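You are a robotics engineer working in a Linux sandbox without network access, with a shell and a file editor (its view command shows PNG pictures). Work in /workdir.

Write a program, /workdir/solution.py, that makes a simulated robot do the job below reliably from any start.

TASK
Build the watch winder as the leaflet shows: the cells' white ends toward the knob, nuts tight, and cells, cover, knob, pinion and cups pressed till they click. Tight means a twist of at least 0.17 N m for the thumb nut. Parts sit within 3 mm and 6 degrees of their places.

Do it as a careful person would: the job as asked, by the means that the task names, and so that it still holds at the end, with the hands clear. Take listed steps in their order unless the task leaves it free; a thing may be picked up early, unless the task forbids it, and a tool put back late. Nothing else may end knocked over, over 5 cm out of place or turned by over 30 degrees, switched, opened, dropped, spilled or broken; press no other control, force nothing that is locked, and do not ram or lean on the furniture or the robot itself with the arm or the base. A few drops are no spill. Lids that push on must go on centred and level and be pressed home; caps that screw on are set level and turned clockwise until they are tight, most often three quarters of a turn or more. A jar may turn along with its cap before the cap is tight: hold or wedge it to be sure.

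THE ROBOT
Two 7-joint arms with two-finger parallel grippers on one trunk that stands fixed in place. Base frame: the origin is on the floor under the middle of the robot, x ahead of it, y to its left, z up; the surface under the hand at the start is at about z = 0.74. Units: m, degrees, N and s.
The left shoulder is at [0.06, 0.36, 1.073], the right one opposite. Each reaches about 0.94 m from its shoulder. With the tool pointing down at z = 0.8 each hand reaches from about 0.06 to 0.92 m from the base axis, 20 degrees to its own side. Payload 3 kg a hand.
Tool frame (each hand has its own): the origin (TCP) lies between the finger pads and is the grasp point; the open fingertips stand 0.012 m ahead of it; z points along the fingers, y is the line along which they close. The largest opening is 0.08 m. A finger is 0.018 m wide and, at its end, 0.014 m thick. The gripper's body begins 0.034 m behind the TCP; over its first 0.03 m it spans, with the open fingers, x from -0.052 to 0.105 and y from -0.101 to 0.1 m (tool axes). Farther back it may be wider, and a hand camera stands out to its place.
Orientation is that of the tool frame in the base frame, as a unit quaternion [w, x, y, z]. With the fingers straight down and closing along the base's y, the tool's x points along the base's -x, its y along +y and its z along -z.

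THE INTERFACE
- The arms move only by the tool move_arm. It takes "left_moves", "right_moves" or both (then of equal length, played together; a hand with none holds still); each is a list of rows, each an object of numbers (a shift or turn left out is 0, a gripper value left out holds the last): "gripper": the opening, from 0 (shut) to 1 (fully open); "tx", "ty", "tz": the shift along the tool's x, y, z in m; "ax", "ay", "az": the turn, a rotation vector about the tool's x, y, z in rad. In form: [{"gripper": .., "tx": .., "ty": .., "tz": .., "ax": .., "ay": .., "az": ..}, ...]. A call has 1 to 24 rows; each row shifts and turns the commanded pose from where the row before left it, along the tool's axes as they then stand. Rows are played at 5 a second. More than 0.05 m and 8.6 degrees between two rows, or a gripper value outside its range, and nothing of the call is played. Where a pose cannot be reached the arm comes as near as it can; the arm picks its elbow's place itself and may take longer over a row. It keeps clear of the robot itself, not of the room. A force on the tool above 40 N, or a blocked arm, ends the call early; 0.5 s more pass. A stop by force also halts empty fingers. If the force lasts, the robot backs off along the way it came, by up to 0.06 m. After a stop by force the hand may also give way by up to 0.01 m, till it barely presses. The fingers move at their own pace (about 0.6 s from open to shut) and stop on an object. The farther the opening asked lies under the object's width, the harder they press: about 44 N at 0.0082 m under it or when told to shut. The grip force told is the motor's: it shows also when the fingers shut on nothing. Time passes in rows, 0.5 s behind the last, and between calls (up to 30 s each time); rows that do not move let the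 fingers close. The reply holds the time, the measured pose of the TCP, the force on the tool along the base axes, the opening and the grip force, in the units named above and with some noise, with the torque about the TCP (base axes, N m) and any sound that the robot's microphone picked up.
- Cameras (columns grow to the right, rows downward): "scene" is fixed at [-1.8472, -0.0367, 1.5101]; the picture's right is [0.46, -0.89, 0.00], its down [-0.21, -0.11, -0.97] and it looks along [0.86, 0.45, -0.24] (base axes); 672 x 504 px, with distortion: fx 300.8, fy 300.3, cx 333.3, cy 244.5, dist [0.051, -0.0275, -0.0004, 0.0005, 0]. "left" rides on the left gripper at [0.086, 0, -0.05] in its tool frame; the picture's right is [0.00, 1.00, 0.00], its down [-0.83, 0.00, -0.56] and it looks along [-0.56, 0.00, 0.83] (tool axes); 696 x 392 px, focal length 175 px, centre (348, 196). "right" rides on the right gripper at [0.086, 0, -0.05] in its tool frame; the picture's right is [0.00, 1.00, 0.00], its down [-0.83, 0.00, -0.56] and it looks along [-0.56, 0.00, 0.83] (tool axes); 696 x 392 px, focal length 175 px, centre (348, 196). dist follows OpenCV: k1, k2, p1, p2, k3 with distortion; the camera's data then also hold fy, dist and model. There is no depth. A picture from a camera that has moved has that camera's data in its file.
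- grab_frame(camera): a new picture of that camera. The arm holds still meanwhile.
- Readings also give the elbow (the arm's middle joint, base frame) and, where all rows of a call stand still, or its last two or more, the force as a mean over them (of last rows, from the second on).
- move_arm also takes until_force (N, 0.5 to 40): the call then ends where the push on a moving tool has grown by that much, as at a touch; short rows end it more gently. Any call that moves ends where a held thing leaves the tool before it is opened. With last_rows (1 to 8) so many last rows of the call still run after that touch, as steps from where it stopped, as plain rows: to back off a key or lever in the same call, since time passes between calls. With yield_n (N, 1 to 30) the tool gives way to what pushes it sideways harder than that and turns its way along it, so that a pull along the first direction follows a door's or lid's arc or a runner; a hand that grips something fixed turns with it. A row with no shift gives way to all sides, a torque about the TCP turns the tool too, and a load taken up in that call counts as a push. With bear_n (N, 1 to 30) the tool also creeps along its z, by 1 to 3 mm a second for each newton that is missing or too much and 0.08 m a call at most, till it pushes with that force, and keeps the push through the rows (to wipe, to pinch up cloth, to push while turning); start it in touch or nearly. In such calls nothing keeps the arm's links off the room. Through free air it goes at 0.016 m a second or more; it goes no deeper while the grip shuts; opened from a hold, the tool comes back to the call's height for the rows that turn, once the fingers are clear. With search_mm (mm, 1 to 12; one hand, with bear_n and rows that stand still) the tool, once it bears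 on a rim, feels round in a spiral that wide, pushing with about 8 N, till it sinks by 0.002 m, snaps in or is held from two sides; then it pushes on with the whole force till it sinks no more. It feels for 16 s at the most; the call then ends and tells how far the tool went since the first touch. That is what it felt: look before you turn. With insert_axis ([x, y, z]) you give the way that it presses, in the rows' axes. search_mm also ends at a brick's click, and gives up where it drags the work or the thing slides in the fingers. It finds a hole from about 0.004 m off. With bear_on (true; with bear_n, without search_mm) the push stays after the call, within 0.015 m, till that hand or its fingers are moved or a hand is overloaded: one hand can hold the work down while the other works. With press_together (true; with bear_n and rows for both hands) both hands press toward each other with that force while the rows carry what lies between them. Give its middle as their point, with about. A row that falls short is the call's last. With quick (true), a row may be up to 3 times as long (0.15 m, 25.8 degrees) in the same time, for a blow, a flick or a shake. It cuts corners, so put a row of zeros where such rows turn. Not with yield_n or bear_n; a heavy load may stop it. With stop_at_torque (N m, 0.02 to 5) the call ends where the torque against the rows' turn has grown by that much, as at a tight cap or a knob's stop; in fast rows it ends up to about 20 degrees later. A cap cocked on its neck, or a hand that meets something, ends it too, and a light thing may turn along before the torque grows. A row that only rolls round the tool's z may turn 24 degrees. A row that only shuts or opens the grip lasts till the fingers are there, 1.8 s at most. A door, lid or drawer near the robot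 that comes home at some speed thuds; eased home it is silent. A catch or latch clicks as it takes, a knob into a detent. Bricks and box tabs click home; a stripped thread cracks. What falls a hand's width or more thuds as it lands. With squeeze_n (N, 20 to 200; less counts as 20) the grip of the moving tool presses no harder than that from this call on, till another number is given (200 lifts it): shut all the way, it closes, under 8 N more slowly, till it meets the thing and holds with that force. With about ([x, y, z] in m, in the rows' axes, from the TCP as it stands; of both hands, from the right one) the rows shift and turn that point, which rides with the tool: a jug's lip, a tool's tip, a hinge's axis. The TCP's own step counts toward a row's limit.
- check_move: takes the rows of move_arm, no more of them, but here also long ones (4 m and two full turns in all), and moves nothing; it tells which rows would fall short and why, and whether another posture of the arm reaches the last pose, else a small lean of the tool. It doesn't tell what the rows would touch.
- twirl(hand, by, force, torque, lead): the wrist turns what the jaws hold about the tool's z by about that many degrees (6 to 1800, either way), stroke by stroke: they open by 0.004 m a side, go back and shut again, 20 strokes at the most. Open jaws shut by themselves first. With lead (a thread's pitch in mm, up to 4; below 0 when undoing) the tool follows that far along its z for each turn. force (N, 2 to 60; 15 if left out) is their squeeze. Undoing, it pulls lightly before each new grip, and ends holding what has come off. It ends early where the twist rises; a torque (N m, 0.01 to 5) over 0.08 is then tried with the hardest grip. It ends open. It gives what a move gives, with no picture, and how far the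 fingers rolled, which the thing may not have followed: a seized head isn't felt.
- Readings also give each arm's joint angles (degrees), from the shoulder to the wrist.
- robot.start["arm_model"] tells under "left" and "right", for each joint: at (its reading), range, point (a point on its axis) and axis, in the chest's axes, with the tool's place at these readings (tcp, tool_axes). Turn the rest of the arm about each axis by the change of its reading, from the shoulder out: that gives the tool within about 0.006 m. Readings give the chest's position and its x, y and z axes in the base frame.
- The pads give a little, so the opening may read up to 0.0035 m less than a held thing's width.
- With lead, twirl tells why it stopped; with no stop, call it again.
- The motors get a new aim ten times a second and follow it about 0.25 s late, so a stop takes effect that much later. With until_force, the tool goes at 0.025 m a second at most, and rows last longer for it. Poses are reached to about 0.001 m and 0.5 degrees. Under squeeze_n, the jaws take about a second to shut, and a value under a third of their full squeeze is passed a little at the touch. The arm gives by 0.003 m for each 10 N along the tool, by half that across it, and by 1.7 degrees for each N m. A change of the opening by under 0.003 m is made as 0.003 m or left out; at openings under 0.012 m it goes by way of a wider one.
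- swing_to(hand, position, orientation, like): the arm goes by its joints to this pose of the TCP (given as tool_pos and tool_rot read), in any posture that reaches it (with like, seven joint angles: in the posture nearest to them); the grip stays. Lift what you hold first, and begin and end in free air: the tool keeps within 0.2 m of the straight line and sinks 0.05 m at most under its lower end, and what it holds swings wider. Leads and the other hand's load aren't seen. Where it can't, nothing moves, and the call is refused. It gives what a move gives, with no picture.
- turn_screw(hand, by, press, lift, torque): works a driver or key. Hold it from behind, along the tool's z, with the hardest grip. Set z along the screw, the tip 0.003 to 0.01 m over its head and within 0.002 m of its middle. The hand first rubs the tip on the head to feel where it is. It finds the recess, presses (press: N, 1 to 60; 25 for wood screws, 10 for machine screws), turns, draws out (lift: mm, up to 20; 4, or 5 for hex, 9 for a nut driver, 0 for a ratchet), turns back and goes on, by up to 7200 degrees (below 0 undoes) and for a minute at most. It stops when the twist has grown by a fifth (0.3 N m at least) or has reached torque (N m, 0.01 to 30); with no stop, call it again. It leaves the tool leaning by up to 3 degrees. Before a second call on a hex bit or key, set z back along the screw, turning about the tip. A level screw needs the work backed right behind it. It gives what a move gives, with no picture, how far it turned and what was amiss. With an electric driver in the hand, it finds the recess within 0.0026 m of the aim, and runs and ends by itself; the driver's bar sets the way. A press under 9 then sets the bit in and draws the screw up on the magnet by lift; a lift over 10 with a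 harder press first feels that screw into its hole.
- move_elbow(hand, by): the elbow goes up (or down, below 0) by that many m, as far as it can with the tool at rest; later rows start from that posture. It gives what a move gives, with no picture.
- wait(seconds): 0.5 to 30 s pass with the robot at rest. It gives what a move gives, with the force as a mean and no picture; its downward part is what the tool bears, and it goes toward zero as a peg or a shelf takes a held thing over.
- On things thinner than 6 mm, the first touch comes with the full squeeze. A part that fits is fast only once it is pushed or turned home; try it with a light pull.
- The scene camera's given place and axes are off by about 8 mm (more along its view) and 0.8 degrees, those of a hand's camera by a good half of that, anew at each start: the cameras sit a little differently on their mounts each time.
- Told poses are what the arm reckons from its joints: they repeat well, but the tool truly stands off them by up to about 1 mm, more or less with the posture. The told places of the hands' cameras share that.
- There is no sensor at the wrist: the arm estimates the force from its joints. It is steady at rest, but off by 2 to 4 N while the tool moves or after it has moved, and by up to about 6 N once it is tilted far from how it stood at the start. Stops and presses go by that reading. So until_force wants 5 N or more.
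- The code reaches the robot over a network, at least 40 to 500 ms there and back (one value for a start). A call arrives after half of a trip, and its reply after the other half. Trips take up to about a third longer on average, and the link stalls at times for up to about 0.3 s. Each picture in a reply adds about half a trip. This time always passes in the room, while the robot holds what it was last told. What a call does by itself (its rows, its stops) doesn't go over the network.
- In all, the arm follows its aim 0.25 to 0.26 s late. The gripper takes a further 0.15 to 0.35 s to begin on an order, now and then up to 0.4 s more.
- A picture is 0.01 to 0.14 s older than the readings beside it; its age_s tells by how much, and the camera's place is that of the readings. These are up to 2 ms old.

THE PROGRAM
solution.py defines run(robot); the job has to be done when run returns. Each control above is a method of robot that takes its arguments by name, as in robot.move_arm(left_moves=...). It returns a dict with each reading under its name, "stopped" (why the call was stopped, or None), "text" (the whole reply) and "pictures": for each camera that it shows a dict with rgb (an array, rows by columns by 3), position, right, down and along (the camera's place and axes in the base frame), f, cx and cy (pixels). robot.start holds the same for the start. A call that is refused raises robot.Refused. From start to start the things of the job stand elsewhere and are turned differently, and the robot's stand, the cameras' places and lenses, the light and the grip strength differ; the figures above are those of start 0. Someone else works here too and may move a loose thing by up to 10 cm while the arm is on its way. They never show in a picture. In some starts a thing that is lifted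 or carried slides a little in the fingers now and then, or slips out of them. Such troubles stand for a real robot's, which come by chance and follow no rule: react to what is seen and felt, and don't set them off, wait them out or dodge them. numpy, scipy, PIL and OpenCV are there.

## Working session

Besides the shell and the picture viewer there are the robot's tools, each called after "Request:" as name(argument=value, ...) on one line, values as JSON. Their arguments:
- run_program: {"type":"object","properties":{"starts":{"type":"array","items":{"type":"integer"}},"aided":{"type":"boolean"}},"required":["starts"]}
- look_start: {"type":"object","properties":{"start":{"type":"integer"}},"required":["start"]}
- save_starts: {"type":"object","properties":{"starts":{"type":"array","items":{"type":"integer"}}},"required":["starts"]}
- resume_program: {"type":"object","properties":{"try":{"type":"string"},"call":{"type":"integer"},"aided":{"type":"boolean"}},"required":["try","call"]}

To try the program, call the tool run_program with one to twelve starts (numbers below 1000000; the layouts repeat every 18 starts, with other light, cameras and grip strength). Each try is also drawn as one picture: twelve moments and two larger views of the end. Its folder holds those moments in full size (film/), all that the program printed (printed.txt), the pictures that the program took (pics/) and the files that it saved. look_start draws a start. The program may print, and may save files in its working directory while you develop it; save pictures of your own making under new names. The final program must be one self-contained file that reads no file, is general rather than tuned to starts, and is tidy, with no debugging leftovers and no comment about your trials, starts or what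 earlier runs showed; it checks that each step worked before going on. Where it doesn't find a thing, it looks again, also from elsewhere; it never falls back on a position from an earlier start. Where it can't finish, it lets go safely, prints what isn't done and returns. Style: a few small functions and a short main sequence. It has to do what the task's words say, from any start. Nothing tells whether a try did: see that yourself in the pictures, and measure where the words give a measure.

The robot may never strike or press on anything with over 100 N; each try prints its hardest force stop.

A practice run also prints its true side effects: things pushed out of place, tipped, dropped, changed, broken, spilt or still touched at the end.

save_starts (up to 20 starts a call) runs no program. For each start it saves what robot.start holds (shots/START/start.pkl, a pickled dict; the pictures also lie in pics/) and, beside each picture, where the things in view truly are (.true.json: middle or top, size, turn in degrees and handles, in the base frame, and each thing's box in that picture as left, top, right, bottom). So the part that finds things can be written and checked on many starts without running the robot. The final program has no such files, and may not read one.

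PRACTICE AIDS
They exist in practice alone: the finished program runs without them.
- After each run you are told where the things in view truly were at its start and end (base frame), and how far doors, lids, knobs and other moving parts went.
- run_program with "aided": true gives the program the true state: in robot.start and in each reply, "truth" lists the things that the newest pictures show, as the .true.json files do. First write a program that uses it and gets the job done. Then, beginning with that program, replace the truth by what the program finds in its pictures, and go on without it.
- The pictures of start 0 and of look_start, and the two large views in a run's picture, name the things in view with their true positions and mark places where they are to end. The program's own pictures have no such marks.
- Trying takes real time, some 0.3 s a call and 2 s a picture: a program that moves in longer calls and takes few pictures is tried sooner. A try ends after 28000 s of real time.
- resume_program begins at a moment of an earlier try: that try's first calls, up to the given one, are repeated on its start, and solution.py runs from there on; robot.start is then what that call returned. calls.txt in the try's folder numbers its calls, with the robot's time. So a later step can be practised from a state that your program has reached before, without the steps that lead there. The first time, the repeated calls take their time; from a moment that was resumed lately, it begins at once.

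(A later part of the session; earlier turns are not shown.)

```bash
cd /workdir; cat src/c_edges.py src/c_search.py src/c_tumble.py
```

```text
# ---------------------------------------------------------------- measuring by edges

class View:
    """A picture of a hand camera, with the hand as it stood."""

    def __init__(self, picture, arm):
        axes = np.stack([picture[key] for key in ("right", "down", "along")], 1)
        self.told = pose(picture["position"], turn=Rotation.from_matrix(axes).as_matrix())
        self.lens = np.array([[picture["f"], 0, picture["cx"] - 0.5], [0, picture["f"], picture["cy"] - 0.5], [0, 0, 1]])
        self.image = picture["rgb"]
        self.arm, self.tool = arm, arm.tool
        self.hand = Thing(hand_shape(round(arm.opening / MM)), arm.tool)

    @property
    def camera(self):
        return self.told @ self.arm.mount

    def project(self, points):
        local = carry(np.linalg.inv(self.camera), points) @ self.lens.T
        return local[..., :2] / np.maximum(local[..., 2:], 1e-6)

    def frames(self, pixels, margin=4):
        return ((pixels > margin) & (pixels < np.array(self.image.shape[1::-1]) - 1 - margin)).all(-1)


def sample(image, pixels):
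    pixels = np.clip(pixels, -9, 9999).astype(np.float32)
    return np.float32(cv2.remap(image, pixels[..., 0], pixels[..., 1], cv2.INTER_LINEAR, borderMode=cv2.BORDER_REPLICATE))


def outline(thing, view, blockers):
    """The edge points of a thing that the view shows, their pixels and the edges' normals there."""
    eye = view.camera[:3, 3]
    edges = thing.kind.edges
    sight = carry(np.linalg.inv(thing.pose), eye) - edges[:, :3]
    first, second = (sight * edges[:, 6:9]).sum(1) > 0, (sight * edges[:, 9:12]).sum(1) > 0
    edges = edges[(first ^ second) | (first & second & (edges[:, 12] > 0))]
    points, along = carry(thing.pose, edges[:, :3]), edges[:, 3:6] @ thing.pose[:3, :3].T
    seen = view.frames(view.project(points))
    for other in {thing, view.hand, *blockers}:
        seen[seen] = ~other.hides(points[seen], eye)
    pixels = view.project(points[seen])
    normals = unit(view.project(points[seen] + along[seen] * 1e-4) - pixels) @ np.array([[0, -1], [1, 0]])
    return points[seen], pixels, normals


def edge_offsets(view, pixels, normals, reach):
    """How far along each normal the picture's nearest strong edge lies, and how clear it is."""
    steps = np.arange(-reach - 1, reach + 1.01, 0.25)
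    lines = pixels[:, None] + normals[:, None] * steps[:, None]
    profile = sum(sample(view.image, lines + side * normals[:, None, ::-1] * (1, -1)) for side in (-0.8, 0, 0.8)) / 3
    slope = cv2.GaussianBlur(np.linalg.norm(profile[:, 6:] - profile[:, :-6], axis=2), (7, 1), 1.5)
    before, here, after, steps = slope[:, :-2], slope[:, 1:-1], slope[:, 2:], steps[4:-4]
    peaks = here * (here >= before) * (here > after)
    best = np.arange(len(pixels)), (peaks * np.exp(-0.5 * (steps / reach) ** 2)).argmax(1)
    shift = (before - after)[best] / np.minimum(2 * (before - 2 * here + after)[best], -1e-6)
    return steps[best[1]] + 0.25 * np.clip(shift, -1, 1), np.clip((peaks[best] - 5) / 20, 0, 1)


def twist(step):
    return pose(step[:3], turn=Rotation.from_rotvec(step[3:]).as_matrix())


def edge_equations(thing, view, blockers, reach):
    """Per edge point: its offset, its clarity and how a twist of the thing or the camera moves it."""
    points, pixels, normals = outline(thing, view, blockers)
    if len(points) == 0:
        return np.zeros((0, 14))
    local = carry(np.linalg.inv(view.camera), points)
    lean = (normals * local[:, :2]).sum(1) / local[:, 2]
    by_camera = np.column_stack([normals, -lean]) * view.lens[0, 0] / local[:, 2:]
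    by_thing = by_camera @ view.camera[:3, :3].T @ thing.pose[:3, :3]
    own = carry(np.linalg.inv(thing.pose), points)
    return np.column_stack([*edge_offsets(view, pixels, normals, reach), by_thing, np.cross(own, by_thing),
                            -by_camera, -np.cross(local, by_camera)])


def refine(things, views, play, blockers=(), reaches=(3, 2, 1.5), mount_play=(0, 0, 0, 0, 0, 0)):
    """Fits the things' poses, and on request the camera's mount, to the edges in the views.

    The plays are the expected errors in mm and degrees. Returns the share of edges that agree.
    """
    scale = np.tile(np.repeat([MM, np.pi / 180], 3), len(things) + 1) * np.concatenate([play] * len(things) + [mount_play])
    moved, agreement = np.zeros(len(scale)), 0.0
    for reach in reaches:
        blocks = [np.vstack([edge_equations(thing, view, blockers, reach) for view in views]) for thing in things]
        offsets, clarity = np.vstack(blocks)[:, :2].T
        if len(offsets) < 10:
            return 0.0
        rows = np.vstack([np.hstack([np.kron(np.eye(len(things))[i], block[:, 2:8]), block[:, 8:]])
                          for i, block in enumerate(blocks)]) * scale
        step = np.zeros(len(scale))
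        for width in reach * np.array([0.6, 0.4, 0.3, 0.25, 0.25, 0.25]):
            weights = clarity / (1 + ((rows @ step - offsets) / width) ** 2)
            step = np.linalg.solve(rows.T @ (rows * weights[:, None]) + np.eye(len(scale)), rows.T @ (weights * offsets) - moved)
        moved += step
        *shifts, mount_shift = (step * scale).reshape(-1, 6)
        for thing, shift in zip(things, shifts):
            thing.pose = thing.pose @ twist(shift)
        views[0].arm.mount = views[0].arm.mount @ twist(mount_shift)
        agreement = np.mean(clarity * (abs(rows @ step - offsets) < 0.8))
    return agreement


def evidence(thing, views, blockers):
    """How many more of a thing's edge points the views bear out than chance would."""
    offsets, clarity = np.vstack([edge_equations(thing, view, blockers, 1.5) for view in views])[:, :2].T
    return (clarity * (abs(offsets) < 0.8) - 0.33).sum()


def best_fit(thing, views, blockers, reaches, play, shifts):
    """Fits a thing from its supposed pose and, lest the fit catch on a wrong edge, from shifted ones (mm); returns the agreement."""
    start, best, result = thing.pose, -1e6, 0.0
    for shift in [(0, 0, 0), *shifts]:
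        trial = Thing(thing.kind, start @ pose(np.array(shift) * MM))
        agreement = refine([trial], views, play, blockers, reaches)
        rating = evidence(trial, views, blockers)
        if rating > best + 0.2 * abs(best) + 8:
            thing.pose, best, result = trial.pose, rating, agreement
        if result > 0.85:
            break
    return result


def measure(thing, views, blockers=(), reaches=(4, 2, 1.5)):
    """Fits the place of a thing whose height and slope are known."""
    play = 3, 3, 0, 0, 0, 0 if thing.kind.round or thing.kind.tall else 4
    return best_fit(thing, views, blockers, reaches, play, [(7, 0, 0), (-7, 0, 0), (0, 6, 0), (0, -6, 0), (14, 0, 0), (-14, 0, 0)])


# ---------------------------------------------------------------- finding by colour

class Chart:
    """Views laid over each other as if seen from straight above, in colours relative to the table's."""

    def __init__(self, views, table=None, screens=(), low=(0.24, -0.72), high=(1.02, 0.64)):
        self.low, self.high = np.array(low), np.array(high)
        self.layers = {view: weighted_colours(view, table, screens) for view in views}

    def colours(self, height, grid):
        plane = np.array([[grid, 0, self.low[0]], [0, grid, self.low[1]], [0, 0, TABLE + height], [0, 0, 1]])
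        total = sum(cv2.warpPerspective(layer, view.lens @ np.linalg.inv(view.camera)[:3] @ plane,
                                        np.int32((self.high - self.low) / grid), flags=cv2.INTER_LINEAR | cv2.WARP_INVERSE_MAP)
                    for view, layer in self.layers.items())
        return total[..., :3] / (total[..., 3:] + 1e-12), total[..., 3] > 0

    def table(self, grid=3 * MM):
        """The outline of the table top, and the leaflet: it stands where the bare top ends nearest."""
        colours, seen = self.colours(0, grid)
        bare = cv2.morphologyEx(np.uint8(seen & (np.linalg.norm(colours[..., :2], axis=2) < 0.14)), cv2.MORPH_OPEN, np.ones((5, 5)))
        rim = max(cv2.findContours(bare, cv2.RETR_EXTERNAL, cv2.CHAIN_APPROX_NONE)[0], key=cv2.contourArea)[:, 0]
        bulky = cv2.morphologyEx(1 - bare, cv2.MORPH_OPEN, np.ones((55, 55)))
        bulky[:, :int((0.55 - self.low[0]) / grid)] = 0
        across = np.arange(rim[:, 1].min() + 20, rim[:, 1].max() - 20)
        ends = np.column_stack([(bare * (bulky.cumsum(1) == 0)).cumsum(1).argmax(1)[across], across]) * grid + self.low
        rows = int(0.42 / grid)
        foot = ends[np.convolve(ends[:, 0], np.ones(rows), "valid").argmin():][:rows]
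        slope, offset = siegelslopes(foot[:, 0], foot[:, 1])
        middle = foot[:, 1].mean()
        leaflet = Thing(LEAFLET, pose((offset + slope * middle, middle, TABLE), -np.degrees(np.arctan(slope))))
        corners = cv2.boxPoints(cv2.minAreaRect(rim)) * grid + self.low
        return Solid(*[np.insert(corners, 2, z, 1) / MM for z in (0, 2)], edges=""), leaflet

    def matches(self, kind, claimed, count):
        """The best places for a kind outside the claimed things, with a rim of bare table round it, as scores and things."""
        grid = 1.5 * MM if kind.round else np.clip(kind.size / 20, 3 * MM, 5 * MM)
        height = kind.middle[2] if kind.tilt else kind.patches[0][1].corners[-1, 2]
        colours = self.colours(height, grid)[0] * kind.stress
        planes, energy = cv2.split(colours), (colours ** 2).sum(2)
        best, turn = np.zeros((2, *energy.shape), np.float32)
        for yaw in np.arange(0, 1 if kind.round else kind.period, np.degrees(2 * grid / kind.size)):
            paint, mask = template(kind, yaw, grid)
            paint = paint * kind.stress
            overlap = sum(cv2.filter2D(plane, -1, paint[..., c]) for c, plane in enumerate(planes))
            score = 2 * overlap / ((paint ** 2).sum() + cv2.filter2D(energy, -1, mask))
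            turn[score > best], best = yaw, np.maximum(best, score)
        for _ in range(count):
            for thing in claimed:
                hull = cv2.convexHull(np.int32((carry(thing.pose, thing.kind.corners)[:, :2] - self.low) / grid))
                cv2.polylines(cv2.fillConvexPoly(best, hull, 0), [hull], True, 0, int(np.ptp(kind.corners[:, :2], 0).min() * 0.8 / grid))
            row, column = np.unravel_index(best.argmax(), best.shape)
            place = *(self.low + grid * np.array([column, row])), TABLE + max(0, height - kind.height)
            claimed = [Thing(kind, pose(place, turn[row, column]))]
            yield best[row, column], claimed[0]

    def nearest(self, thing):
        """The views of one camera that show a thing best."""
        views = sorted(self.layers, key=lambda view: np.linalg.norm(view.camera[:3, 3] - thing.place)
                       - view.frames(view.project(thing.place), 20))
        return [view for view in views[:4 if len(views) < 5 else 2] if view.arm is views[0].arm]

    def find(self, kind, claimed, count, least=0.25):
        """Up to so many things of a kind that match by their colours and by their edges."""
        rated = [(score * measure(thing, self.nearest(thing), reaches=(5, 3, 2, 1.5)), thing)
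                 for score, thing in list(self.matches(kind, claimed, count + 4))]
        return [thing for rating, thing in sorted(rated, key=lambda pair: -pair[0])[:count] if rating > least]

    def guesses(self, kind, claimed):
        """Fits of a kind in each of its postures at the likeliest places on the table, as ratings and things."""
        rock = 2 * kind.long
        for spot in [spot for posture in kind.postures for _, spot in self.matches(posture, claimed, 3)]:
            for trial in [trial for height in {TABLE, spot.place[2]} for trial in turns_of(spot.kind, at_height(spot.pose, height))]:
                views = self.nearest(trial)
                if trial.kind.long:
                    measure(trial, views, claimed, (16, 12, 8, 5, 3))
                refine([trial], views, (4, 4, rock, rock, rock, 0 if trial.kind.round else 10), claimed, (8, 5, 3, 2, 1.5))
                if not any(trial.touches(other, -3 * MM) for other in claimed):
                    yield evidence(trial, views, claimed), trial


def turns_of(kind, place):
    """A thing that lies on its side in all its turns about its middle; any other just as it is placed."""
    middle = pose(kind.middle * (1, 1, 0))
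    return [Thing(kind, place @ middle @ pose(yaw=yaw) @ np.linalg.inv(middle)) for yaw in range(0, kind.period if kind.tilt % 180 else 1, 20)]


def weighted_colours(view, table, screens):
    """A view's colours times their weights, and the weights: highest straight under the camera."""
    eye = view.camera[:3, 3]
    pixels = np.indices(view.image.shape[:2])[::-1].transpose(1, 2, 0)
    rays = unit(np.insert(pixels, 2, 1, 2) @ (view.camera[:3, :3] @ np.linalg.inv(view.lens)).T)
    weight = np.float32(np.clip(-rays[..., 2], 0, 1) ** 10 / (eye[2] - TABLE) ** 2)
    if table:
        weight *= table.holds(eye + rays * (TABLE - eye[2]) / np.minimum(rays[..., 2:], -0.01), -12 * MM)
    for thing in (view.hand, *screens):
        for solid in thing.kind.solids:
            points = carry(thing.pose, solid.cloud)
            points = points[(points - eye) @ view.camera[:3, 2] > 0.01]
            if len(points):
                hull = cv2.convexHull(np.int32(view.project(points).round()))
                cv2.polylines(cv2.fillConvexPoly(weight, hull, 0), [hull], True, 0, 4)
    spots = view.project(list(itertools.product(np.arange(0.5, 0.85, 0.01), np.arange(-0.55, 0.5, 0.01), [TABLE])))
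    spots = spots[np.argsort(-sample(weight, spots[None])[0] * view.frames(spots))[:1200]]
    colours = np.log(np.float32(view.image) + 8)
    colours -= np.median(sample(colours, spots[None])[0], 0)
    return np.dstack([colours @ np.float32([[1, 0, 1 / 3], [-1, 1, 1 / 3], [0, -1, 1 / 3]]) * weight[..., None], weight])


def template(kind, yaw, grid):
    """A kind's colours from above, and a mask of it with a rim."""
    half = int(kind.size / grid) + 5
    paint = np.zeros((8 * half + 4, 8 * half + 4, 4), np.float32)
    for colour, solid in kind.patches:
        corners = carry(pose(yaw=yaw), solid.corners)[:, :2] / grid * 4 + 4 * half + 1.5
        cv2.fillConvexPoly(paint, cv2.convexHull(np.int32(corners * 16)), (*colour, 1), shift=4)
    paint = cv2.resize(paint, None, fx=0.25, fy=0.25, interpolation=cv2.INTER_AREA)
    return paint[..., :3], np.float32(cv2.distanceTransform(np.uint8(paint[..., 3] < 0.5), cv2.DIST_L2, 3) <= 4)


def turn_to_front(base, views):
    """Turns the base end for end if its fittings are seen that way round."""
    nearest = sorted(views, key=lambda view: np.linalg.norm(view.camera[:3, 3] - base.place))[:3]
    base.pose = max((base.pose, base.pose @ pose(yaw=180)), key=lambda place: measure(Thing(FITTINGS, place), nearest, reaches=(1.5,)))


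@lru_cache
def dial_patterns():
    """A dial's hands, name and hour marks at 2 px to the mm, one column for each degree of turn."""
    strokes = [((0, 0), (10.9, 7.1), 1), ((0, 0), (-7, 4.3), 1.2), ((-3.5, 5.7), (3.5, 5.7), 0.6),
               *[(12.7 * spoke, 16 * spoke, 0.6) for spoke in circle(2)[::2]]]
    inside, columns = np.hypot(*np.indices((65, 65)) - 32) < 31, []
    for yaw in range(360):
        paint = np.zeros((260, 260), np.float32)
        for *ends, strength in strokes:
            cv2.line(paint, *np.int32((ends @ pose(yaw=yaw)[:2, :2].T * 8 + 129.5) * 16), strength, 5, shift=4)
        paint = cv2.GaussianBlur(cv2.resize(paint, (65, 65), interpolation=cv2.INTER_AREA), (0, 0), 1.2)
        paint -= cv2.GaussianBlur(paint, (0, 0), 4)
        columns.append(((paint - paint[inside].mean()) * inside).ravel())
    return np.transpose(columns)


def turn_to_crown(watch, views):
    """Sets a watch's x toward its crown, by the fine lines on its dial; tells whether that is beyond doubt."""
    across, scores = (np.indices((71, 71))[::-1].transpose(1, 2, 0) - 35) / 2, 0
    for view in views:
        grey = sample(view.image, view.project(carry(watch.pose, np.insert(across, 2, 37, 2) * MM))).sum(2)
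        lines = (grey - median_filter(grey, 13)) * (1 if watch.kind is SILVER_WATCH else -1)
        lines = np.tanh(lines / (2 * lines[np.linalg.norm(across, axis=2) < 15.5].std() + 4))
        scores += (sliding_window_view(lines, (65, 65)).reshape(49, -1) @ dial_patterns()).max(0)
    yaw = scores.argmax()
    watch.pose = watch.pose @ pose(yaw=yaw)
    return scores[abs(wrap(np.arange(360) - yaw)) > 15].max() < min(0.86 * scores[yaw], scores[yaw] - 1)


# ---------------------------------------------------------------- finding a part in any pose

def cues(view, layer, known, blur):
    """Per pixel: the colour, and the edges that known things do not explain, as vectors at twice their angle."""
    slopes = cv2.Sobel(view.image, cv2.CV_32F, 1, 0) + 1j * cv2.Sobel(view.image, cv2.CV_32F, 0, 1)
    edges, free = (slopes ** 2).sum(2), np.uint8(layer[..., 3] > 0)
    for column, row in np.vstack([outline(thing, view, known)[1] for thing in known]).round().astype(int):
        cv2.circle(free, (column, row), 2, 0, -1)
    edges *= free / (abs(edges) + 80 ** 2) * blur
    return cv2.GaussianBlur(np.dstack([layer[..., :3] / (layer[..., 3:] + 1e-30), edges.real, edges.imag]), (0, 0), blur)


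def likeness(kind, turns, middles, pictures):
    """How well a kind's colours and outline agree with the pictures of cues, for many poses at once."""
    edges, inner = kind.edges, (kind.cloud[::len(kind.cloud) // 30 + 1] - kind.middle) * 0.75
    paint = np.tile(kind.patches[0][0], (len(inner), 1))
    for colour, solid in kind.patches:
        paint[solid.holds(inner + kind.middle, 0)] = colour
    paint, total = paint * kind.stress, 0
    for view, picture in pictures.items():
        def read(pixels):
            columns, rows = np.moveaxis(np.int32(np.clip(pixels + 0.5, 0, np.array(picture.shape[1::-1]) - 1)), -1, 0)
            return picture[rows, columns] * view.frames(pixels)[..., None]
        colours = read(view.project(inner @ turns.transpose(0, 2, 1) + middles[:, None]))[..., :3] * kind.stress
        match = 2 * (colours * paint).sum(2) / (colours ** 2 + paint ** 2).sum(2)
        eyes = np.einsum("nji,nj->ni", turns, view.camera[:3, 3] - middles) + kind.middle
        first, second = (eyes @ normals.T > (edges[:, :3] * normals).sum(1) for normals in (edges[:, 6:9], edges[:, 9:12]))
        shown = np.flatnonzero((first ^ second) | (first & (edges[:, 12] > 0)))
        trial, point = np.divmod(shown[::len(shown) // (40 * len(turns)) + 1], len(edges))
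        start, end = (view.project(np.einsum("nij,nj->ni", turns[trial], edges[point, :3] + step * edges[point, 3:6] - kind.middle) + middles[trial])
                      for step in (0, 1e-4))
        along = (unit(end - start) @ (1, -1j)) ** 2
        total += 0.5 * (np.maximum(match, 0) ** 4).mean(1) - np.bincount(trial, (read(start)[:, 3:] @ (1, 1j) * along).real, len(turns)) / 40
    return total


def resting_heights(points, places, known, grid=2 * MM):
    """How high each set of points has to be lifted to lie on the table or on the known things."""
    relief = np.full((800, 800), TABLE, np.float32)
    for corners in sorted((carry(thing.pose, solid.corners) for thing in known for solid in thing.kind.solids), key=lambda c: c[:, 2].max()):
        cv2.fillConvexPoly(relief, cv2.convexHull(np.int32(corners[:, :2] / grid + (0, 400))), corners[:, 2].max())
    columns, rows = np.moveaxis(np.int32((points[..., :2] + places[:, None]) / grid + (0, 400)) % 800, -1, 0)
    return (relief[rows, columns] - points[..., 2]).max(1)


def tumble(chart, kind, known, count=30000):
    """The likeliest of many poses in which a kind could lie within a chart: strewn at random, then improved by small steps."""
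    chance, half = np.random.default_rng(), count // 2
    postures = Rotation.from_matrix(chance.choice([posture.turn[:3, :3] @ kind.turn[:3, :3].T for posture in kind.upright.postures], count))
    slopes = Rotation.from_rotvec(chance.normal(0, np.repeat((0.1, 0.6), half)[:, None], (count, 3)))
    turns = (Rotation.from_rotvec(chance.uniform(0, (0, 0, 2 * np.pi), (count, 3))) * slopes * postures).as_matrix()
    places = chance.uniform(chart.low, chart.high, (count, 2))
    points = (kind.cloud[::len(kind.cloud) // 100 + 1] - kind.middle) @ turns.transpose(0, 2, 1)
    middles = np.column_stack([places, resting_heights(points, places, known) - chance.exponential(2 * MM, count)])
    for keep, blur, step in ((400, 4, 3 * MM), (100, 2.5, 1.5 * MM), (30, 1.5, 0.7 * MM)):
        pictures = {view: cues(view, layer, known, blur) for view, layer in chart.layers.items()}
        scores = likeness(kind, turns, middles, pictures)
        turns, middles, scores = (values[np.argsort(-scores)[:keep]] for values in (turns, middles, scores))
        for _ in range(60):
            spins = Rotation.from_rotvec(chance.normal(0, step / np.hypot(*np.ptp(kind.corners, 0)[[[1, 0, 0], [2, 2, 1]]]) * 2, (keep, 3)))
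            tried = turns @ spins.as_matrix(), middles + chance.normal(0, step, (keep, 3))
            rated = likeness(kind, *tried, pictures)
            better = rated > scores
            turns[better], middles[better], scores[better] = tried[0][better], tried[1][better], rated[better]
    return [in_posture(Thing(kind, pose(middle - turn @ kind.middle, turn=turn))) for turn, middle in zip(turns, middles)]


def rests_among(thing, known):
    """Whether a thing lies on the table or on others, and in none of them."""
    low = carry(thing.pose, thing.kind.corners)[:, 2].min() - TABLE
    return ((low < 3 * MM or any(thing.touches(other, 3 * MM) for other in known))
            and low > -3 * MM and not any(thing.touches(other, -3 * MM) for other in known))


def evidence_in_clutter(thing, views, known):
    """The evidence for a thing, with a little play in each view, less what the best of many chance fits would get."""
    total = 0
    for view in views:
        trial = copy(thing)
        refine([trial], [view], (0.3, 0.3, 0.3, 0, 0, 0), known, (2.5, 1.5))
        total += evidence(trial, [view], known)
    return total - 4 * np.sqrt(sum(len(outline(thing, view, known)[0]) for view in views))
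```

```bash
cd /workdir/dev; cat log.py; cat rl.py; cat sm.sh; cat ed.py; ls ../runs | tail -15
```

```text
# ======== development logging
import pickle, re, time, os
np.set_printoptions(precision=2,suppress=True,linewidth=200)
LOG=open('log.txt','w'); T0=time.time(); DEV=dict(n=0,clock=0,truth=[],views=[],bench=None,seen={})
def log(*a): print(*a,file=LOG); LOG.flush()
def pstr(T): return np.r_[T[:3,3]*1000,Rotation.from_matrix(T[:3,:3]).as_euler('xyz',degrees=True)].round(1)
def _extra(t): return ' | '.join(l for l in t.split('\n') if not re.match(r'(left|right|clock|chest)',l)).replace("the force on the tool changed by as much as was asked; the commanded pose now lies on the row's line, as far along as the tool got",'TOUCH')[:400]
_call=Arm.call
def _call2(self,control,**kw):
    def ctl(**kw):
        r=control(**kw); DEV['n']+=1; DEV['clock']=r['clock']; h=self.name; rows=kw.get(h+'_moves')
        w,x,y,z=r[h+'_tool_rot']; T=pose(r[h+'_tool_pos'],turn=Rotation.from_quat([x,y,z,w]).as_matrix())
        o={k:v for k,v in kw.items() if not k.endswith('_moves') and k!='hand'}
        log(f"    #{DEV['n']} {r['clock']:.1f} {h[0]} {len(rows) if rows else '-'}{o or ''} {(T[:3,3]*1000).round(1)} yaw {yaw_of(T[:3,:3]@DOWN):.1f} lean {np.linalg.norm(lean_of(T)):.1f} j {[round(j) for j in r[h+'_joint angles']]} F {[round(f) for f in r[h+'_contact_force']]} w {r[h+'_grip_width']*1000:.1f} g {r[h+'_grasp_force']} {_extra(r['text'])}")
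        return r
    return _call(self,ctl,**kw)
Arm.call=_call2
def _look(self):
    r=self.robot.grab_frame(camera=self.name); DEV['n']+=1; pic=r['pictures'][self.name]; v=View(pic,self); v.n=DEV['n']; v.truth=r.get('truth') or []
    b=DEV['bench']; g=self.grasp
    rec=dict(n=v.n,arm=self.name,pic={k:x for k,x in pic.items() if k!='rgb'},tool=self.tool,opening=self.opening,mount=self.mount,truth=v.truth,held=g and (g.thing.kind.name,g.offset),state=_state(b))
    with open('views.pkl','ab') as f: pickle.dump(rec,f)
    if not DEV.get('saved') is None or True: cv2.imwrite(f'v{v.n}.png',pic['rgb'][:,:,::-1])
    DEV['view']=v; log(f'    #{v.n} look {self.name}'); return v
Arm.look=_look
def _kn(k): return k.name+(f'#{k.upright.postures.index(k)}' if k.tilt else '')
def _state(b):
    return dict(done=len(b.done),surveys=b.surveys,mounts=[a.mount.round(7).tolist() for a in b.arms],table=b.table and b.table.corners.round(4).tolist(),
        things=[(_kn(t.kind),t.pose.round(6).tolist()) for t in (b.leaflet,b.base,*b.rests,*b.loose) if t],
        held=[a.grasp and (_kn(a.grasp.thing.kind),a.grasp.offset.round(6).tolist(),a.grasp.width) for a in b.arms])
NAMES={'base':'winder base','bridge':'brass bridge','cover':'cell cover','cup':'watch cup','pinion':'red pinion','knob':'speed knob'}
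def _true(view,kind,p):
    c=[t for t in view.truth if t['name']==NAMES.get(kind.name,kind.name)]
    if not c: return 'no truth'
    t=min(c,key=lambda t:np.linalg.norm(np.array(t['centre'][:2])-p[:2,3]))
    d=p[:3,:3].T@(np.array([*t['centre'][:2],t['foot_top_z'][0]])-p[:3,3])*1000
    return f"true {d.round(1)} h {(t['foot_top_z'][1]-t['foot_top_z'][0])*1000:.0f} dyaw {wrap(t['yaw']-yaw_of(p),kind.period or 360) if kind.period else 0:.0f} tilt {t['tilt']}"
def _wrap(name,before=None,after=None):
    f=globals()[name]
    def g(*a,**k):
        if before: before(*a,**k)
        try: r=f(*a,**k)
        except Trouble as e: log(f'  !{name}: {e}'); raise
        except Exception as e:
            import traceback; log(f'  !{name}: CRASH',traceback.format_exc()); raise
        if after: after(r,*a,**k)
        return r
    globals()[name]=g
def _fit_before(b,seat):
    log(f"FIT {SEATS.index(seat)} {seat.kind.name} call {DEV['n']} clock {DEV['clock']:.0f} real {time.time()-T0:.0f}")
    with open('states.txt','a') as f: f.write(repr((DEV['n'],_state(b)))+'\n')
_wrap('fit',_fit_before)
_wrap('take_stock',None,lambda r,b,views,kinds: log(' stock',pstr(b.base.pose),len(b.loose),'of',len(SEATS)-len(b.done),' '.join(f'{_kn(t.kind)}{(t.place[:2]*1000).round()}' for t in b.loose)))
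_wrap('update_stock',None,lambda r,b,views: log(' stock',pstr(b.base.pose),len(b.loose),'of',len(SEATS)-len(b.done),' '.join(f'{_kn(t.kind)}{(t.place[:2]*1000).round()}' for t in b.loose)))
_wrap('left_in_seat',None,lambda r,b,seat: r and log(' LEFT IN SEAT'))
_wrap('calibrate',None,lambda r,b,arm,marks: log(' mount',arm.name,pstr(arm.mount)))
_wrap('approach',lambda b,g: log(f' approach {_kn(g.thing.kind)} {g.arm.name} {pstr(g.thing.pose)} lean {np.linalg.norm(lean_of(g.tool)):.0f} strain {g.arm.strain(g.tool)}'),
      lambda r,b,g: log('  there',r,_kn(g.thing.kind),pstr(g.thing.pose),'agree %.2f'%measure(Thing(g.thing.kind,g.thing.pose),[DEV['view']],b.things(but=g.thing),(1.5,)),_true(DEV['view'],g.thing.kind,g.thing.pose)))
def _insp0(b,ts): DEV['i0']=DEV['n']; DEV['l0']=[x for x in b.loose if x not in ts]
def _insp(r,b,ts):
    f=[x for x in b.loose if x not in DEV['l0']]; t=ts[0] if ts else None
    if t: log(f" INSPECT {DEV['i0']} {DEV['n']} {_kn(t.kind)} {pstr(t.pose)[:2]} ->",*([_kn(f[0].kind),pstr(f[0].pose),_true(DEV['view'],t.kind,f[0].pose)] if f else ['nothing',_true(DEV['view'],t.kind,t.pose)]))
_wrap('inspect',_insp0,_insp)
_wrap('set_down',lambda b,g,p: log(f' set_down {g.thing.kind.name} {pstr(p)}'))
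_wrap('slide',lambda b,h,st: log(' SLIDE',_kn(h.thing.kind),pstr(st[-1]@h.thing.pose)[:2]))
_wrap('relocate',lambda b,g,p: log(' RELOCATE',_kn(g.thing.kind),pstr(g.offset).round(),'w %.0f'%(g.width*1000)))
_wrap('drag_base',lambda b,route: log(' drag',pstr(b.base.pose),pstr(route[-1])))
_wrap('locate_base',None,lambda r,b,views: log('  base moved %.1f'%(r*1000),pstr(b.base.pose)[[0,1,5]],'agree %.2f'%measure(Thing(BASE,b.base.pose),views,[*b.seated(),*b.loose,*b.loads()],(1.5,)),_true(views[-1],BASE,b.base.pose)))
def _hold(grasp,view):
    t=grasp.load; p=t.pose; a=refine([t],[view],(2,2,2,4,4,0 if t.kind.round else 2),(),(5,3,2,1.5))
    D=np.linalg.inv(view.tool); d=(D[:3,:3]@(t.place-p[:3,3]))*1000; r=D[:3,:3]@Rotation.from_matrix(t.pose[:3,:3]@p[:3,:3].T).as_rotvec(degrees=True)
    log('  hold agree %.2f'%a,d.round(1),r.round(1),_true(view,t.kind,p))
_wrap('check_hold',lambda g,v:(DEV.update(z=g.offset[2,3]),_hold(g,v)),lambda r,g,v:g.offset[2,3]>DEV['z'] and log('  SLID %.1f'%((g.offset[2,3]-DEV['z'])*1000)))
def _seated(r,bench,arm,seat):
    v=DEV['view']; home=seat.on(bench.base.pose); t=Thing(seat.kind,home); a=refine([t],[v],(1,1,3,2,2,0 if t.kind.round else 2),[bench.base,*bench.seated()])
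    if seat.kind in WATCHES: turn_to_crown(t,[v])
    log('  SEATED',seat.kind.name,'click',arm.clicked,'agree %.2f'%a,pstr(np.linalg.inv(home)@t.pose),_true(v,seat.kind,home))
_wrap('confirm',None,_seated)
_st=Arm.straighten
def _st2(self): log('  straighten',self.name); _st(self)
Arm.straighten=_st2
for _n,_sig in (('press',0),('wiggle',0)):
    def _mk(n,f):
        def g(self,goal,*a,**k):
            r=f(self,goal,*a,**k); log(f'  {n}{a}{k or ""} h {r*1000:.1f} off {((self.tool-goal)[:2,3]*1000).round(1)} click {self.clicked}'); return r
        return g
    setattr(Arm,_n,_mk(_n,getattr(Arm,_n)))
_binit=Bench.__init__
def _binit2(self,robot):
    _binit(self,robot); DEV['bench']=self
    if 'STATE' in globals():
        DEV['n'],s=STATE; KD={_kn(k):k for u in[BASE,LEAFLET,CELL_REST,BRIDGE_REST,*PARTS] for k in u.postures}; c=np.array(s['table']); self.table=Solid(c[:4]/MM,c[4:]/MM,edges=''); self.surveys=s['surveys']; self.stocked=True
        for a,m,h in zip(self.arms,s['mounts'],s['held']):
            a.mount=np.array(m); a.grasp=h and Grasp(a,Thing(KD[h[0]],np.eye(4)),np.array(h[1]),h[2])
        for n,p in s['things']:
            t=Thing(KD[n],np.array(p))
            if n=='leaflet': self.leaflet=t
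            elif n=='base': self.base=t
            elif 'rest' in n: self.rests.append(t)
            else: self.loose.append(t)
        self.done=SEATS[:s['done']]
Bench.__init__=_binit2
if 'STATE' in globals():
    def run(robot):
        bench=Bench(robot)
        for seat in SEATS[len(bench.done):globals().get('UNTIL',99)]: persist(bench,fit,seat)
from dl import *
import sys
KD={k.name+(f'#{i}' if i else ''):k for u in[BASE,LEAFLET,CELL_REST,BRIDGE_REST,*PARTS] for i,k in enumerate(u.postures)}
NAMES={'base':'winder base','bridge':'brass bridge','cover':'cell cover','cup':'watch cup','pinion':'red pinion','knob':'speed knob'}
class FR: start={f'{h}_{k}':v for h,s in(('left',1),('right',-1)) for k,v in dict(tool_rot=[0,0,1,0],tool_pos=[0.35,0.55*s,1.05],grip_width=0.08,**{'joint angles':[0]*7}).items()}
def recs(run):
    out={}
    with open(f'/workdir/runs/{run}/views.pkl','rb') as f:
        while True:
            try: r=pickle.load(f); r['run']=run; out[r['n']]=r
            except EOFError: return out
def bench_of(s):
    b=Bench(FR())
    if s['table']: c=np.array(s['table']); b.table=Solid(c[:4]/MM,c[4:]/MM,edges='')
    for a,m,h in zip(b.arms,s['mounts'],s['held']):
        a.mount=np.array(m); a.grasp=h and Grasp(a,Thing(KD[h[0]],np.eye(4)),np.array(h[1]),h[2])
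    for n,p in s['things']:
        t=Thing(KD[n],np.array(p))
        if n=='leaflet': b.leaflet=t
        elif n=='base': b.base=t
        elif 'rest' in n: b.rests.append(t)
        else: b.loose.append(t)
    b.done=SEATS[:s['done']]; b.surveys=s['surveys']; return b
def view_of(r,b):
    arm=b.arms[r['arm']=='right']; arm.tool,arm.opening=r['tool'],r['opening']
    v=View(dict(r['pic'],rgb=cv2.imread(f"/workdir/runs/{r['run']}/v{r['n']}.png")[:,:,::-1].copy()),arm); v.truth=r['truth']; v.n=r['n']; return v
def at(run,n):
    r=recs(run)[n]; b=bench_of(r['state']); return b,view_of(r,b)
def draw(ch,table,things,g=0.0022):
    a=ch.colours(0.012,g)[0]*[1,1,2]
    l=np.stack([a[...,2]+(2*a[...,0]+a[...,1])/3,a[...,2]+(-a[...,0]+a[...,1])/3,a[...,2]-(a[...,0]+2*a[...,1])/3],-1)
    im=np.ascontiguousarray(np.clip(np.exp(l)*120,0,255).astype(np.uint8)[...,::-1])
    if table: cv2.polylines(im,[np.int32((table.corners[:4,:2]-ch.low)/g)],True,(255,0,0))
    for t in things:
        cv2.polylines(im,[cv2.convexHull(np.int32((carry(t.pose,t.kind.corners)[:,:2]-ch.low)/g+0.5))],True,(0,255,0))
        cv2.putText(im,t.kind.name[:7],np.int32((t.place[:2]-ch.low)/g+[8,-8]),0,0.35,(255,255,255))
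    return im
#!/bin/bash
# sm.sh RUNNO : troubles and key events of each start of a run
for d in /workdir/runs/$1_*; do echo "== $(basename $d) $(grep '^FIT' $d/log.txt | tail -1)"; grep -E '^FIT|^  !|passed its limit|left the tool|thud|crack|^ drag' $d/log.txt | awk '/^FIT/{f=$2" "$3;next}{print "  ["f"] "$0}' | sed -E 's/ j \[[^]]*\]//; s/stops so far[^|]*\|//; s/\(the readings.*//' | cut -c1-${2:-210}; done
def _p(f): return '/workdir/'+f if '/' in f else f'/workdir/src/{f}.py'
def sub(f,a,b):
    f=_p(f); s=open(f).read(); assert s.count(a)==1,(f,a,s.count(a)); open(f,'w').write(s.replace(a,b))
def between(f,a,b,new):
    f=_p(f); s=open(f).read(); i=s.index(a); j=s.index(b,i) if b else len(s); open(f,'w').write(s[:i]+new+s[j:])
036_start121
036_start122
036_start123
037_start124
037_start125
037_start126
037_start127
037_start128
037_start129
037_start130
037_start131
037_start132
037_start133
037_start134
037_start135
```

```bash
cd /workdir/runs; for r in 037_start124 037_start131; do echo == $r; grep -n -i "gold" $r/log.txt | cut -c1-260 | tail -22; done
```

```text
== 037_start124
56: stock [ 510.4 -114.4  740.     0.     0.    91.5] 19 of 19 bridge[375. -53.] cover[506. 287.] cup[ 442. -439.] cup[ 311. -306.] large gear[626. 240.] large gear[631. 354.] gold watch[ 585. -299.] silver watch[637. -95.] cell[462. 165.] cell[473. 386.] moto
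294: stock [ 510.4 -133.8  740.     0.     0.    81.5] 15 of 16 bridge[375. -53.] cup[ 441. -440.] cup[ 311. -306.] large gear[625. 239.] large gear[631. 354.] gold watch[ 586. -297.] silver watch[638. -96.] motor[608. 138.] thumb nut[ 335. -233.] thumb nut[ 5
447: stock [ 510.3 -134.3  740.     0.     0.    81.5] 14 of 15 bridge[375. -53.] cup[ 441. -440.] cup[ 310. -307.] large gear[626. 240.] large gear[631. 353.] gold watch[ 587. -297.] silver watch[638. -94.] thumb nut[ 335. -234.] thumb nut[ 530. -418.] pinion
595: stock [ 510.6 -134.   740.     0.     0.    81.4] 13 of 14 bridge[375. -53.] cup[ 442. -440.] cup[ 311. -306.] large gear[625. 240.] large gear[631. 354.] gold watch[ 585. -299.] silver watch[637. -96.] thumb nut[ 335. -234.] thumb nut[ 530. -418.] spacer
800: stock [ 509.3 -133.9  740.     0.     0.    81.5] 11 of 12 bridge[375. -53.] cup[ 441. -440.] cup[ 310. -306.] large gear[625. 239.] large gear[631. 353.] gold watch[ 587. -299.] silver watch[636. -95.] thumb nut[ 335. -233.] thumb nut[ 530. -418.] spacer
947: stock [ 509.3 -133.7  740.     0.     0.    81.5] 10 of 11 bridge[375. -52.] cup[ 441. -440.] cup[ 310. -306.] large gear[626. 240.] gold watch[ 587. -298.] silver watch[638. -95.] thumb nut[ 335. -233.] thumb nut[ 530. -418.] spacer[492. 481.] spacer[335
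1707:FIT 17 gold watch call 1421 clock 2451 real 2453
1708: approach gold watch right [ 588.1 -296.1  740.     0.     0.     0. ] lean 0 strain [0.24 0.15 0.   0.06 0.  ]
1715:  there False gold watch [ 585.9 -298.4  740.     0.     0.    24. ] agree 0.57 true [-0.2 -0.6  0. ] h 37 dyaw 0 tilt 0
1716: approach gold watch right [ 585.9 -298.4  740.     0.     0.    24. ] lean 0 strain [0.18 0.16 0.   0.07 0.  ]
1723:  there True gold watch [ 586.5 -298.   740.     0.     0.    23. ] agree 0.51 true [-0.8 -0.7  0. ] h 37 dyaw 1 tilt 0
1752:  SEATED gold watch click False agree 0.67 [ 0.3 -0.4  1.6 -0.5  0.   4. ] true [-1.3 -0.2  0. ] h 37 dyaw 4 tilt 0
== 037_start131
1990: INSPECT 1627 1677 gold watch [ 683.1 -138.2] -> gold watch#3 [ 869.8 -283.6  740.1    2.5   -0.6  -65.5] true [-1.3 -1.4  0. ] h 37 dyaw -65 tilt 180
1991:FIT 17 gold watch call 1677 clock 3465 real 3006
1992: RELOCATE gold watch#3 [  -1.   -3.   26. -180.   35. -105.] w 52
1993: approach gold watch#3 right [ 869.8 -283.6  740.1    2.5   -0.6  -65.5] lean 38 strain [0.39 0.56 0.   0.72 0.  ]
2001:  there True gold watch#3 [ 868.2 -282.7  740.     2.5   -0.6  -65.5] agree 0.69 true [ 0.2 -0.3  0. ] h 37 dyaw -65 tilt 180
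2008: set_down gold watch [ 822.7 -301.9  765.   -86.9   15.    30.8]
2028: INSPECT 1695 1708 gold watch#1 [ 810.3 -281.5] -> gold watch#1 [ 809.9 -283.7  740.     0.     0.    29. ] true [ -0.2  -2.6 -11. ] h 73 dyaw 1 tilt 90
2029: RELOCATE gold watch#1 [  0.   0.  28. 180. -20. -90.] w 52
2030: approach gold watch#1 right [ 809.9 -283.7  740.     0.     0.    29. ] lean 20 strain [0.51 0.   0.   0.76 0.  ]
2037:  there True gold watch#1 [ 808.9 -282.9  740.     0.     0.    28.7] agree 0.51 true [  0.3  -3.7 -11. ] h 73 dyaw 1 tilt 90
2048: set_down gold watch [ 780. -280.  740.    0.    0.   30.]
2067: INSPECT 1729 1741 gold watch#1 [ 780. -280.] -> gold watch#1 [ 780.2 -279.   740.     0.     0.    29.2] true [ -0.3  -2.1 -11. ] h 73 dyaw 1 tilt 90
2068: RELOCATE gold watch#1 [ -0.  -3.  29. 180.  35. -90.] w 52
2069: approach gold watch#1 right [ 780.2 -279.   740.     0.     0.    29.2] lean 35 strain [0.56 0.   0.59 0.99 0.  ]
2076:  there True gold watch#1 [ 779.3 -278.8  740.     0.     0.    29.4] agree 0.60 true [  0.4  -2.8 -11. ] h 73 dyaw 1 tilt 90
2083: set_down gold watch [ 794.3 -304.8  754.5  -87.     0.    30. ]
2103: INSPECT 1758 1771 gold watch [ 781.  -281.8] -> gold watch [ 780.6 -282.8  740.     0.     0.     0. ] true [ 0.4 -0.2  0. ] h 37 dyaw 87 tilt 0
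2104: approach gold watch right [ 780.6 -282.8  740.     0.     0.     0. ] lean 0 strain [0.35 0.   0.   0.73 0.  ]
2111:  there False gold watch [ 780.9 -281.7  740.     0.     0.    87. ] agree 0.50 true [-1.3 -0.2  0. ] h 37 dyaw 0 tilt 0
2112: approach gold watch right [ 780.9 -281.7  740.     0.     0.    87. ] lean 0 strain [0.55 0.   0.   0.73 0.  ]
2119:  there True gold watch [ 782.2 -283.3  740.     0.     0.    87. ] agree 0.65 true [0.3 1.2 0. ] h 37 dyaw 0 tilt 0
2146:  SEATED gold watch click False agree 0.63 [-0.2  0.5  1.1  0.9 -0.2  3. ] true [-0.4  0.8  0. ] h 37 dyaw 4 tilt 0
```

```bash
cd /workdir/runs; sed -n '1723,1753p' 037_start124/log.txt | sed -E 's/ j \[[^]]*\]//' | cut -c1-220; echo; sed -n '2119,2147p' 037_start131/log.txt | sed -E 's/ j \[[^]]*\]//' | cut -c1-220
```

```text
  there True gold watch [ 586.5 -298.   740.     0.     0.    23. ] agree 0.51 true [-0.8 -0.7  0. ] h 37 dyaw 1 tilt 0
    #1434 2468.6 r 12{'until_force': 8} [ 586.8 -299.   770. ] yaw 23.1 lean 0.2 F [0, 0, 1] w 60.5 g 0.1 
    #1435 2469.4 r 1 [ 586.  -297.6  769.9] yaw 23.1 lean 0.4 F [0, 0, 1] w 60.5 g 0.0 
    #1436 2470.1 r 1 [ 587.  -298.3  770.2] yaw 23.1 lean 0.3 F [0, 0, 1] w 60.5 g 0.1 
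    #1437 2470.9 r 1 [ 586.3 -297.6  770.2] yaw 23.1 lean 0.3 F [0, 0, 1] w 60.5 g 0.2 
    #1438 2471.6 r 1 [ 586.3 -297.6  770.2] yaw 22.6 lean 0.4 F [0, 0, 1] w 60.5 g 0.0 
    #1439 2472.4 r 1 [ 587.3 -297.9  769.1] yaw 23.1 lean 0.6 F [0, 0, 1] w 60.5 g 0.1 
    #1440 2474.1 r 1{'squeeze_n': 200} [ 586.8 -298.5  769.2] yaw 23.1 lean 0.6 F [0, 0, 1] w 51.1 g 33.4 
    #1441 2475.2 r 3 [ 586.7 -298.3  789.6] yaw 23.1 lean 0.5 F [-1, -1, 1] w 51.1 g 33.5 
    #1442 look right
  hold agree 0.56 [-0.2 -0.2 -0.5] [ 0.6  2.8 -0. ] true [-0.7 -0.5 -0.4] h 37 dyaw 1 tilt 0
    #1443 2476.3 r 2 [ 586.3 -298.3  844.8] yaw 23.1 lean 0.5 F [0, 1, 0] w 51.1 g 32.9 
    #1444 2478.7 r 9 [ 481.9 -181.6  871.1] yaw 80.9 lean 0.2 F [0, -1, 0] w 50.8 g 32.2 
    #1445 look right
  base moved 0.3 [ 508.7 -133.    81.1] agree 0.54 true [-1.1  0.5  0. ] h 70 dyaw -0 tilt 0
    #1446 2479.8 r 1{'until_force': 8} [ 480.7 -180.7  867.6] yaw 81.4 lean 0.0 F [0, 0, 0] w 50.8 g 32.2 
    #1447 look right
  hold agree 0.59 [ 0.6 -0.2 -0.4] [0.7 3.  0. ] true [-0.8 -0.5 -1.4] h 38 dyaw 4 tilt 1
  base moved 0.4 [ 508.7 -133.4   81.2] agree 0.48 true [-0.7  0.6  0. ] h 70 dyaw -0 tilt 0
    #1448 2482.1 r 1 [ 480.5 -180.5  858.6] yaw 81.4 lean 0.1 F [-1, 0, 0] w 50.8 g 32.2 
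    #1449 2482.8 r 1 [ 481.2 -182.3  858. ] yaw 80.9 lean 0.4 F [-1, 0, -1] w 50.8 g 32.6 
    #1450 2483.6 r 1 [ 481.7 -181.3  857.6] yaw 81.2 lean 0.2 F [-1, -1, -1] w 50.8 g 32.6 
    #1451 2484.3 r 1 [ 480.6 -181.1  858.2] yaw 81.2 lean 0.2 F [-1, 0, -2] w 50.8 g 32.3 
    #1452 2485.1 r 1 [ 480.6 -181.1  858.2] yaw 81.2 lean 0.2 F [-1, 0, -2] w 50.8 g 32.2 
    #1453 2488.0 r 12{'until_force': 6} [ 481.5 -180.9  841. ] yaw 81.4 lean 0.4 F [1, -1, 0] w 51.1 g 32.5 stopped in row 12 (right hand): TOUCH
  press() h 0.8 off [0.4 0.4] click False
    #1454 2489.1 r 1{'squeeze_n': 200} [ 481.4 -181.3  841. ] yaw 81.4 lean 0.4 F [0, -1, 0] w 58.1 g 0.0 
    #1455 2490.5 r 4 [ 481.3 -181.2  871.3] yaw 81.2 lean 0.4 F [0, -1, 0] w 58.1 g 0.1 
    #1456 look right
  SEATED gold watch click False agree 0.67 [ 0.3 -0.4  1.6 -0.5  0.   4. ] true [-1.3 -0.2  0. ] h 37 dyaw 4 tilt 0
FIT 18 silver watch call 1456 clock 2490 real 2487

  there True gold watch [ 782.2 -283.3  740.     0.     0.    87. ] agree 0.65 true [0.3 1.2 0. ] h 37 dyaw 0 tilt 0
    #1784 3732.9 r 12{'until_force': 8} [ 781.6 -284.   769.9] yaw -33.0 lean 0.2 F [2, 0, 0] w 61.6 g 0.1 head pan, tilt: [0.0, 49.3] | stops so far: 1
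    #1785 3734.0 r 1 [ 782.4 -283.3  770. ] yaw -33.0 lean 0.6 F [1, 0, 0] w 61.6 g 0.2 head pan, tilt: [0.0, 49.3] | stops so far: 1
    #1786 3735.1 r 1 [ 782.4 -283.2  769.9] yaw -33.0 lean 0.3 F [2, 0, 0] w 61.6 g 0.1 head pan, tilt: [0.0, 49.3] | stops so far: 1
    #1787 3736.2 r 1 [ 782.4 -283.2  769.7] yaw -33.0 lean 0.3 F [2, 0, 0] w 61.6 g 0.0 head pan, tilt: [0.0, 49.3] | stops so far: 1
    #1788 3737.4 r 1 [ 781.3 -283.1  770.4] yaw -33.0 lean 0.3 F [1, 0, 0] w 61.6 g 0.0 head pan, tilt: [0.0, 49.3] | stops so far: 1
    #1789 3738.5 r 1 [ 782.5 -283.1  769.9] yaw -33.0 lean 0.3 F [1, 0, 0] w 61.6 g 0.2 head pan, tilt: [0.0, 49.3] | stops so far: 1
    #1790 3740.5 r 1{'squeeze_n': 200} [ 782.7 -283.3  770.3] yaw -32.9 lean 0.2 F [1, 0, 0] w 50.3 g 40.2 head pan, tilt: [0.0, 49.3] | stops so far: 1
    #1791 3742.0 r 3 [ 782.4 -283.5  789.5] yaw -33.0 lean 0.3 F [2, 1, -4] w 50.3 g 39.8 head pan, tilt: [0.0, 49.3] | stops so far: 1
    #1792 look right
  hold agree 0.57 [-0.1  1.4 -1.2] [-2.6 -0.7 -0. ] true [ 1.2  1.  -0.2] h 37 dyaw -0 tilt 0
    #1793 3743.7 r 1 [ 782.  -283.6  820.3] yaw -32.9 lean 0.4 F [2, 1, -2] w 50.3 g 40.3 head pan, tilt: [0.0, 49.3] | stops so far: 1
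    #1794 3749.5 r 24 [663.2 -24.5 873.1] yaw 151.9 lean 0.3 F [0, 0, -2] w 49.9 g 38.2 head pan, tilt: [0.0, 49.3] | stops so far: 1
    #1795 look right
  base moved 0.7 [645.1 -77.4 -87.6] agree 0.78 true [-0.4 -0.1  0. ] h 70 dyaw -0 tilt 0
    #1796 3751.5 r 1{'until_force': 8} [663.1 -24.3 868.5] yaw 152.8 lean 0.1 F [1, -1, -1] w 49.9 g 38.5 head pan, tilt: [0.0, 49.3] | stops so far: 1
    #1797 look right
  hold agree 0.64 [2.  0.5 2.9] [-0.6  1.5  0. ] true [ 0.6  0.5 -5.2] h 37 dyaw 3 tilt 0
  SLID 3.7
  base moved 0.4 [645.4 -77.3 -87.6] agree 0.78 true [-0.3 -0.4  0. ] h 70 dyaw -0 tilt 0
    #1798 3753.6 r 1 [662.1 -24.2 862.9] yaw 152.3 lean 0.3 F [2, 0, -2] w 49.9 g 38.4 head pan, tilt: [0.0, 49.3] | stops so far: 1
    #1799 3754.7 r 1 [663.2 -24.5 863. ] yaw 152.3 lean 0.2 F [2, 0, -2] w 49.9 g 38.6 head pan, tilt: [0.0, 49.3] | stops so far: 1
    #1800 3757.9 r 12{'until_force': 6} [663.2 -24.1 846.4] yaw 152.3 lean 0.2 F [1, 0, 0] w 49.9 g 38.2 head pan, tilt: [0.0, 49.3] | stops so far: 1 | stopped in row 11 (right hand): TOUCH
  press() h 1.4 off [0.2 0.2] click False
    #1801 3759.7 r 1{'squeeze_n': 200} [663.2 -24.1 846.3] yaw 152.3 lean 0.2 F [1, 0, 0] w 56.9 g 0.1 head pan, tilt: [0.0, 49.3] | stops so far: 1
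    #1802 3761.4 r 4 [663.3 -24.7 876.8] yaw 152.3 lean 0.2 F [2, 1, -1] w 56.9 g 0.1 head pan, tilt: [0.0, 49.3] | stops so far: 1
    #1803 look right
  SEATED gold watch click False agree 0.63 [-0.2  0.5  1.1  0.9 -0.2  3. ] true [-0.4  0.8  0. ] h 37 dyaw 4 tilt 0
FIT 18 silver watch call 1803 clock 3761 real 3262
```

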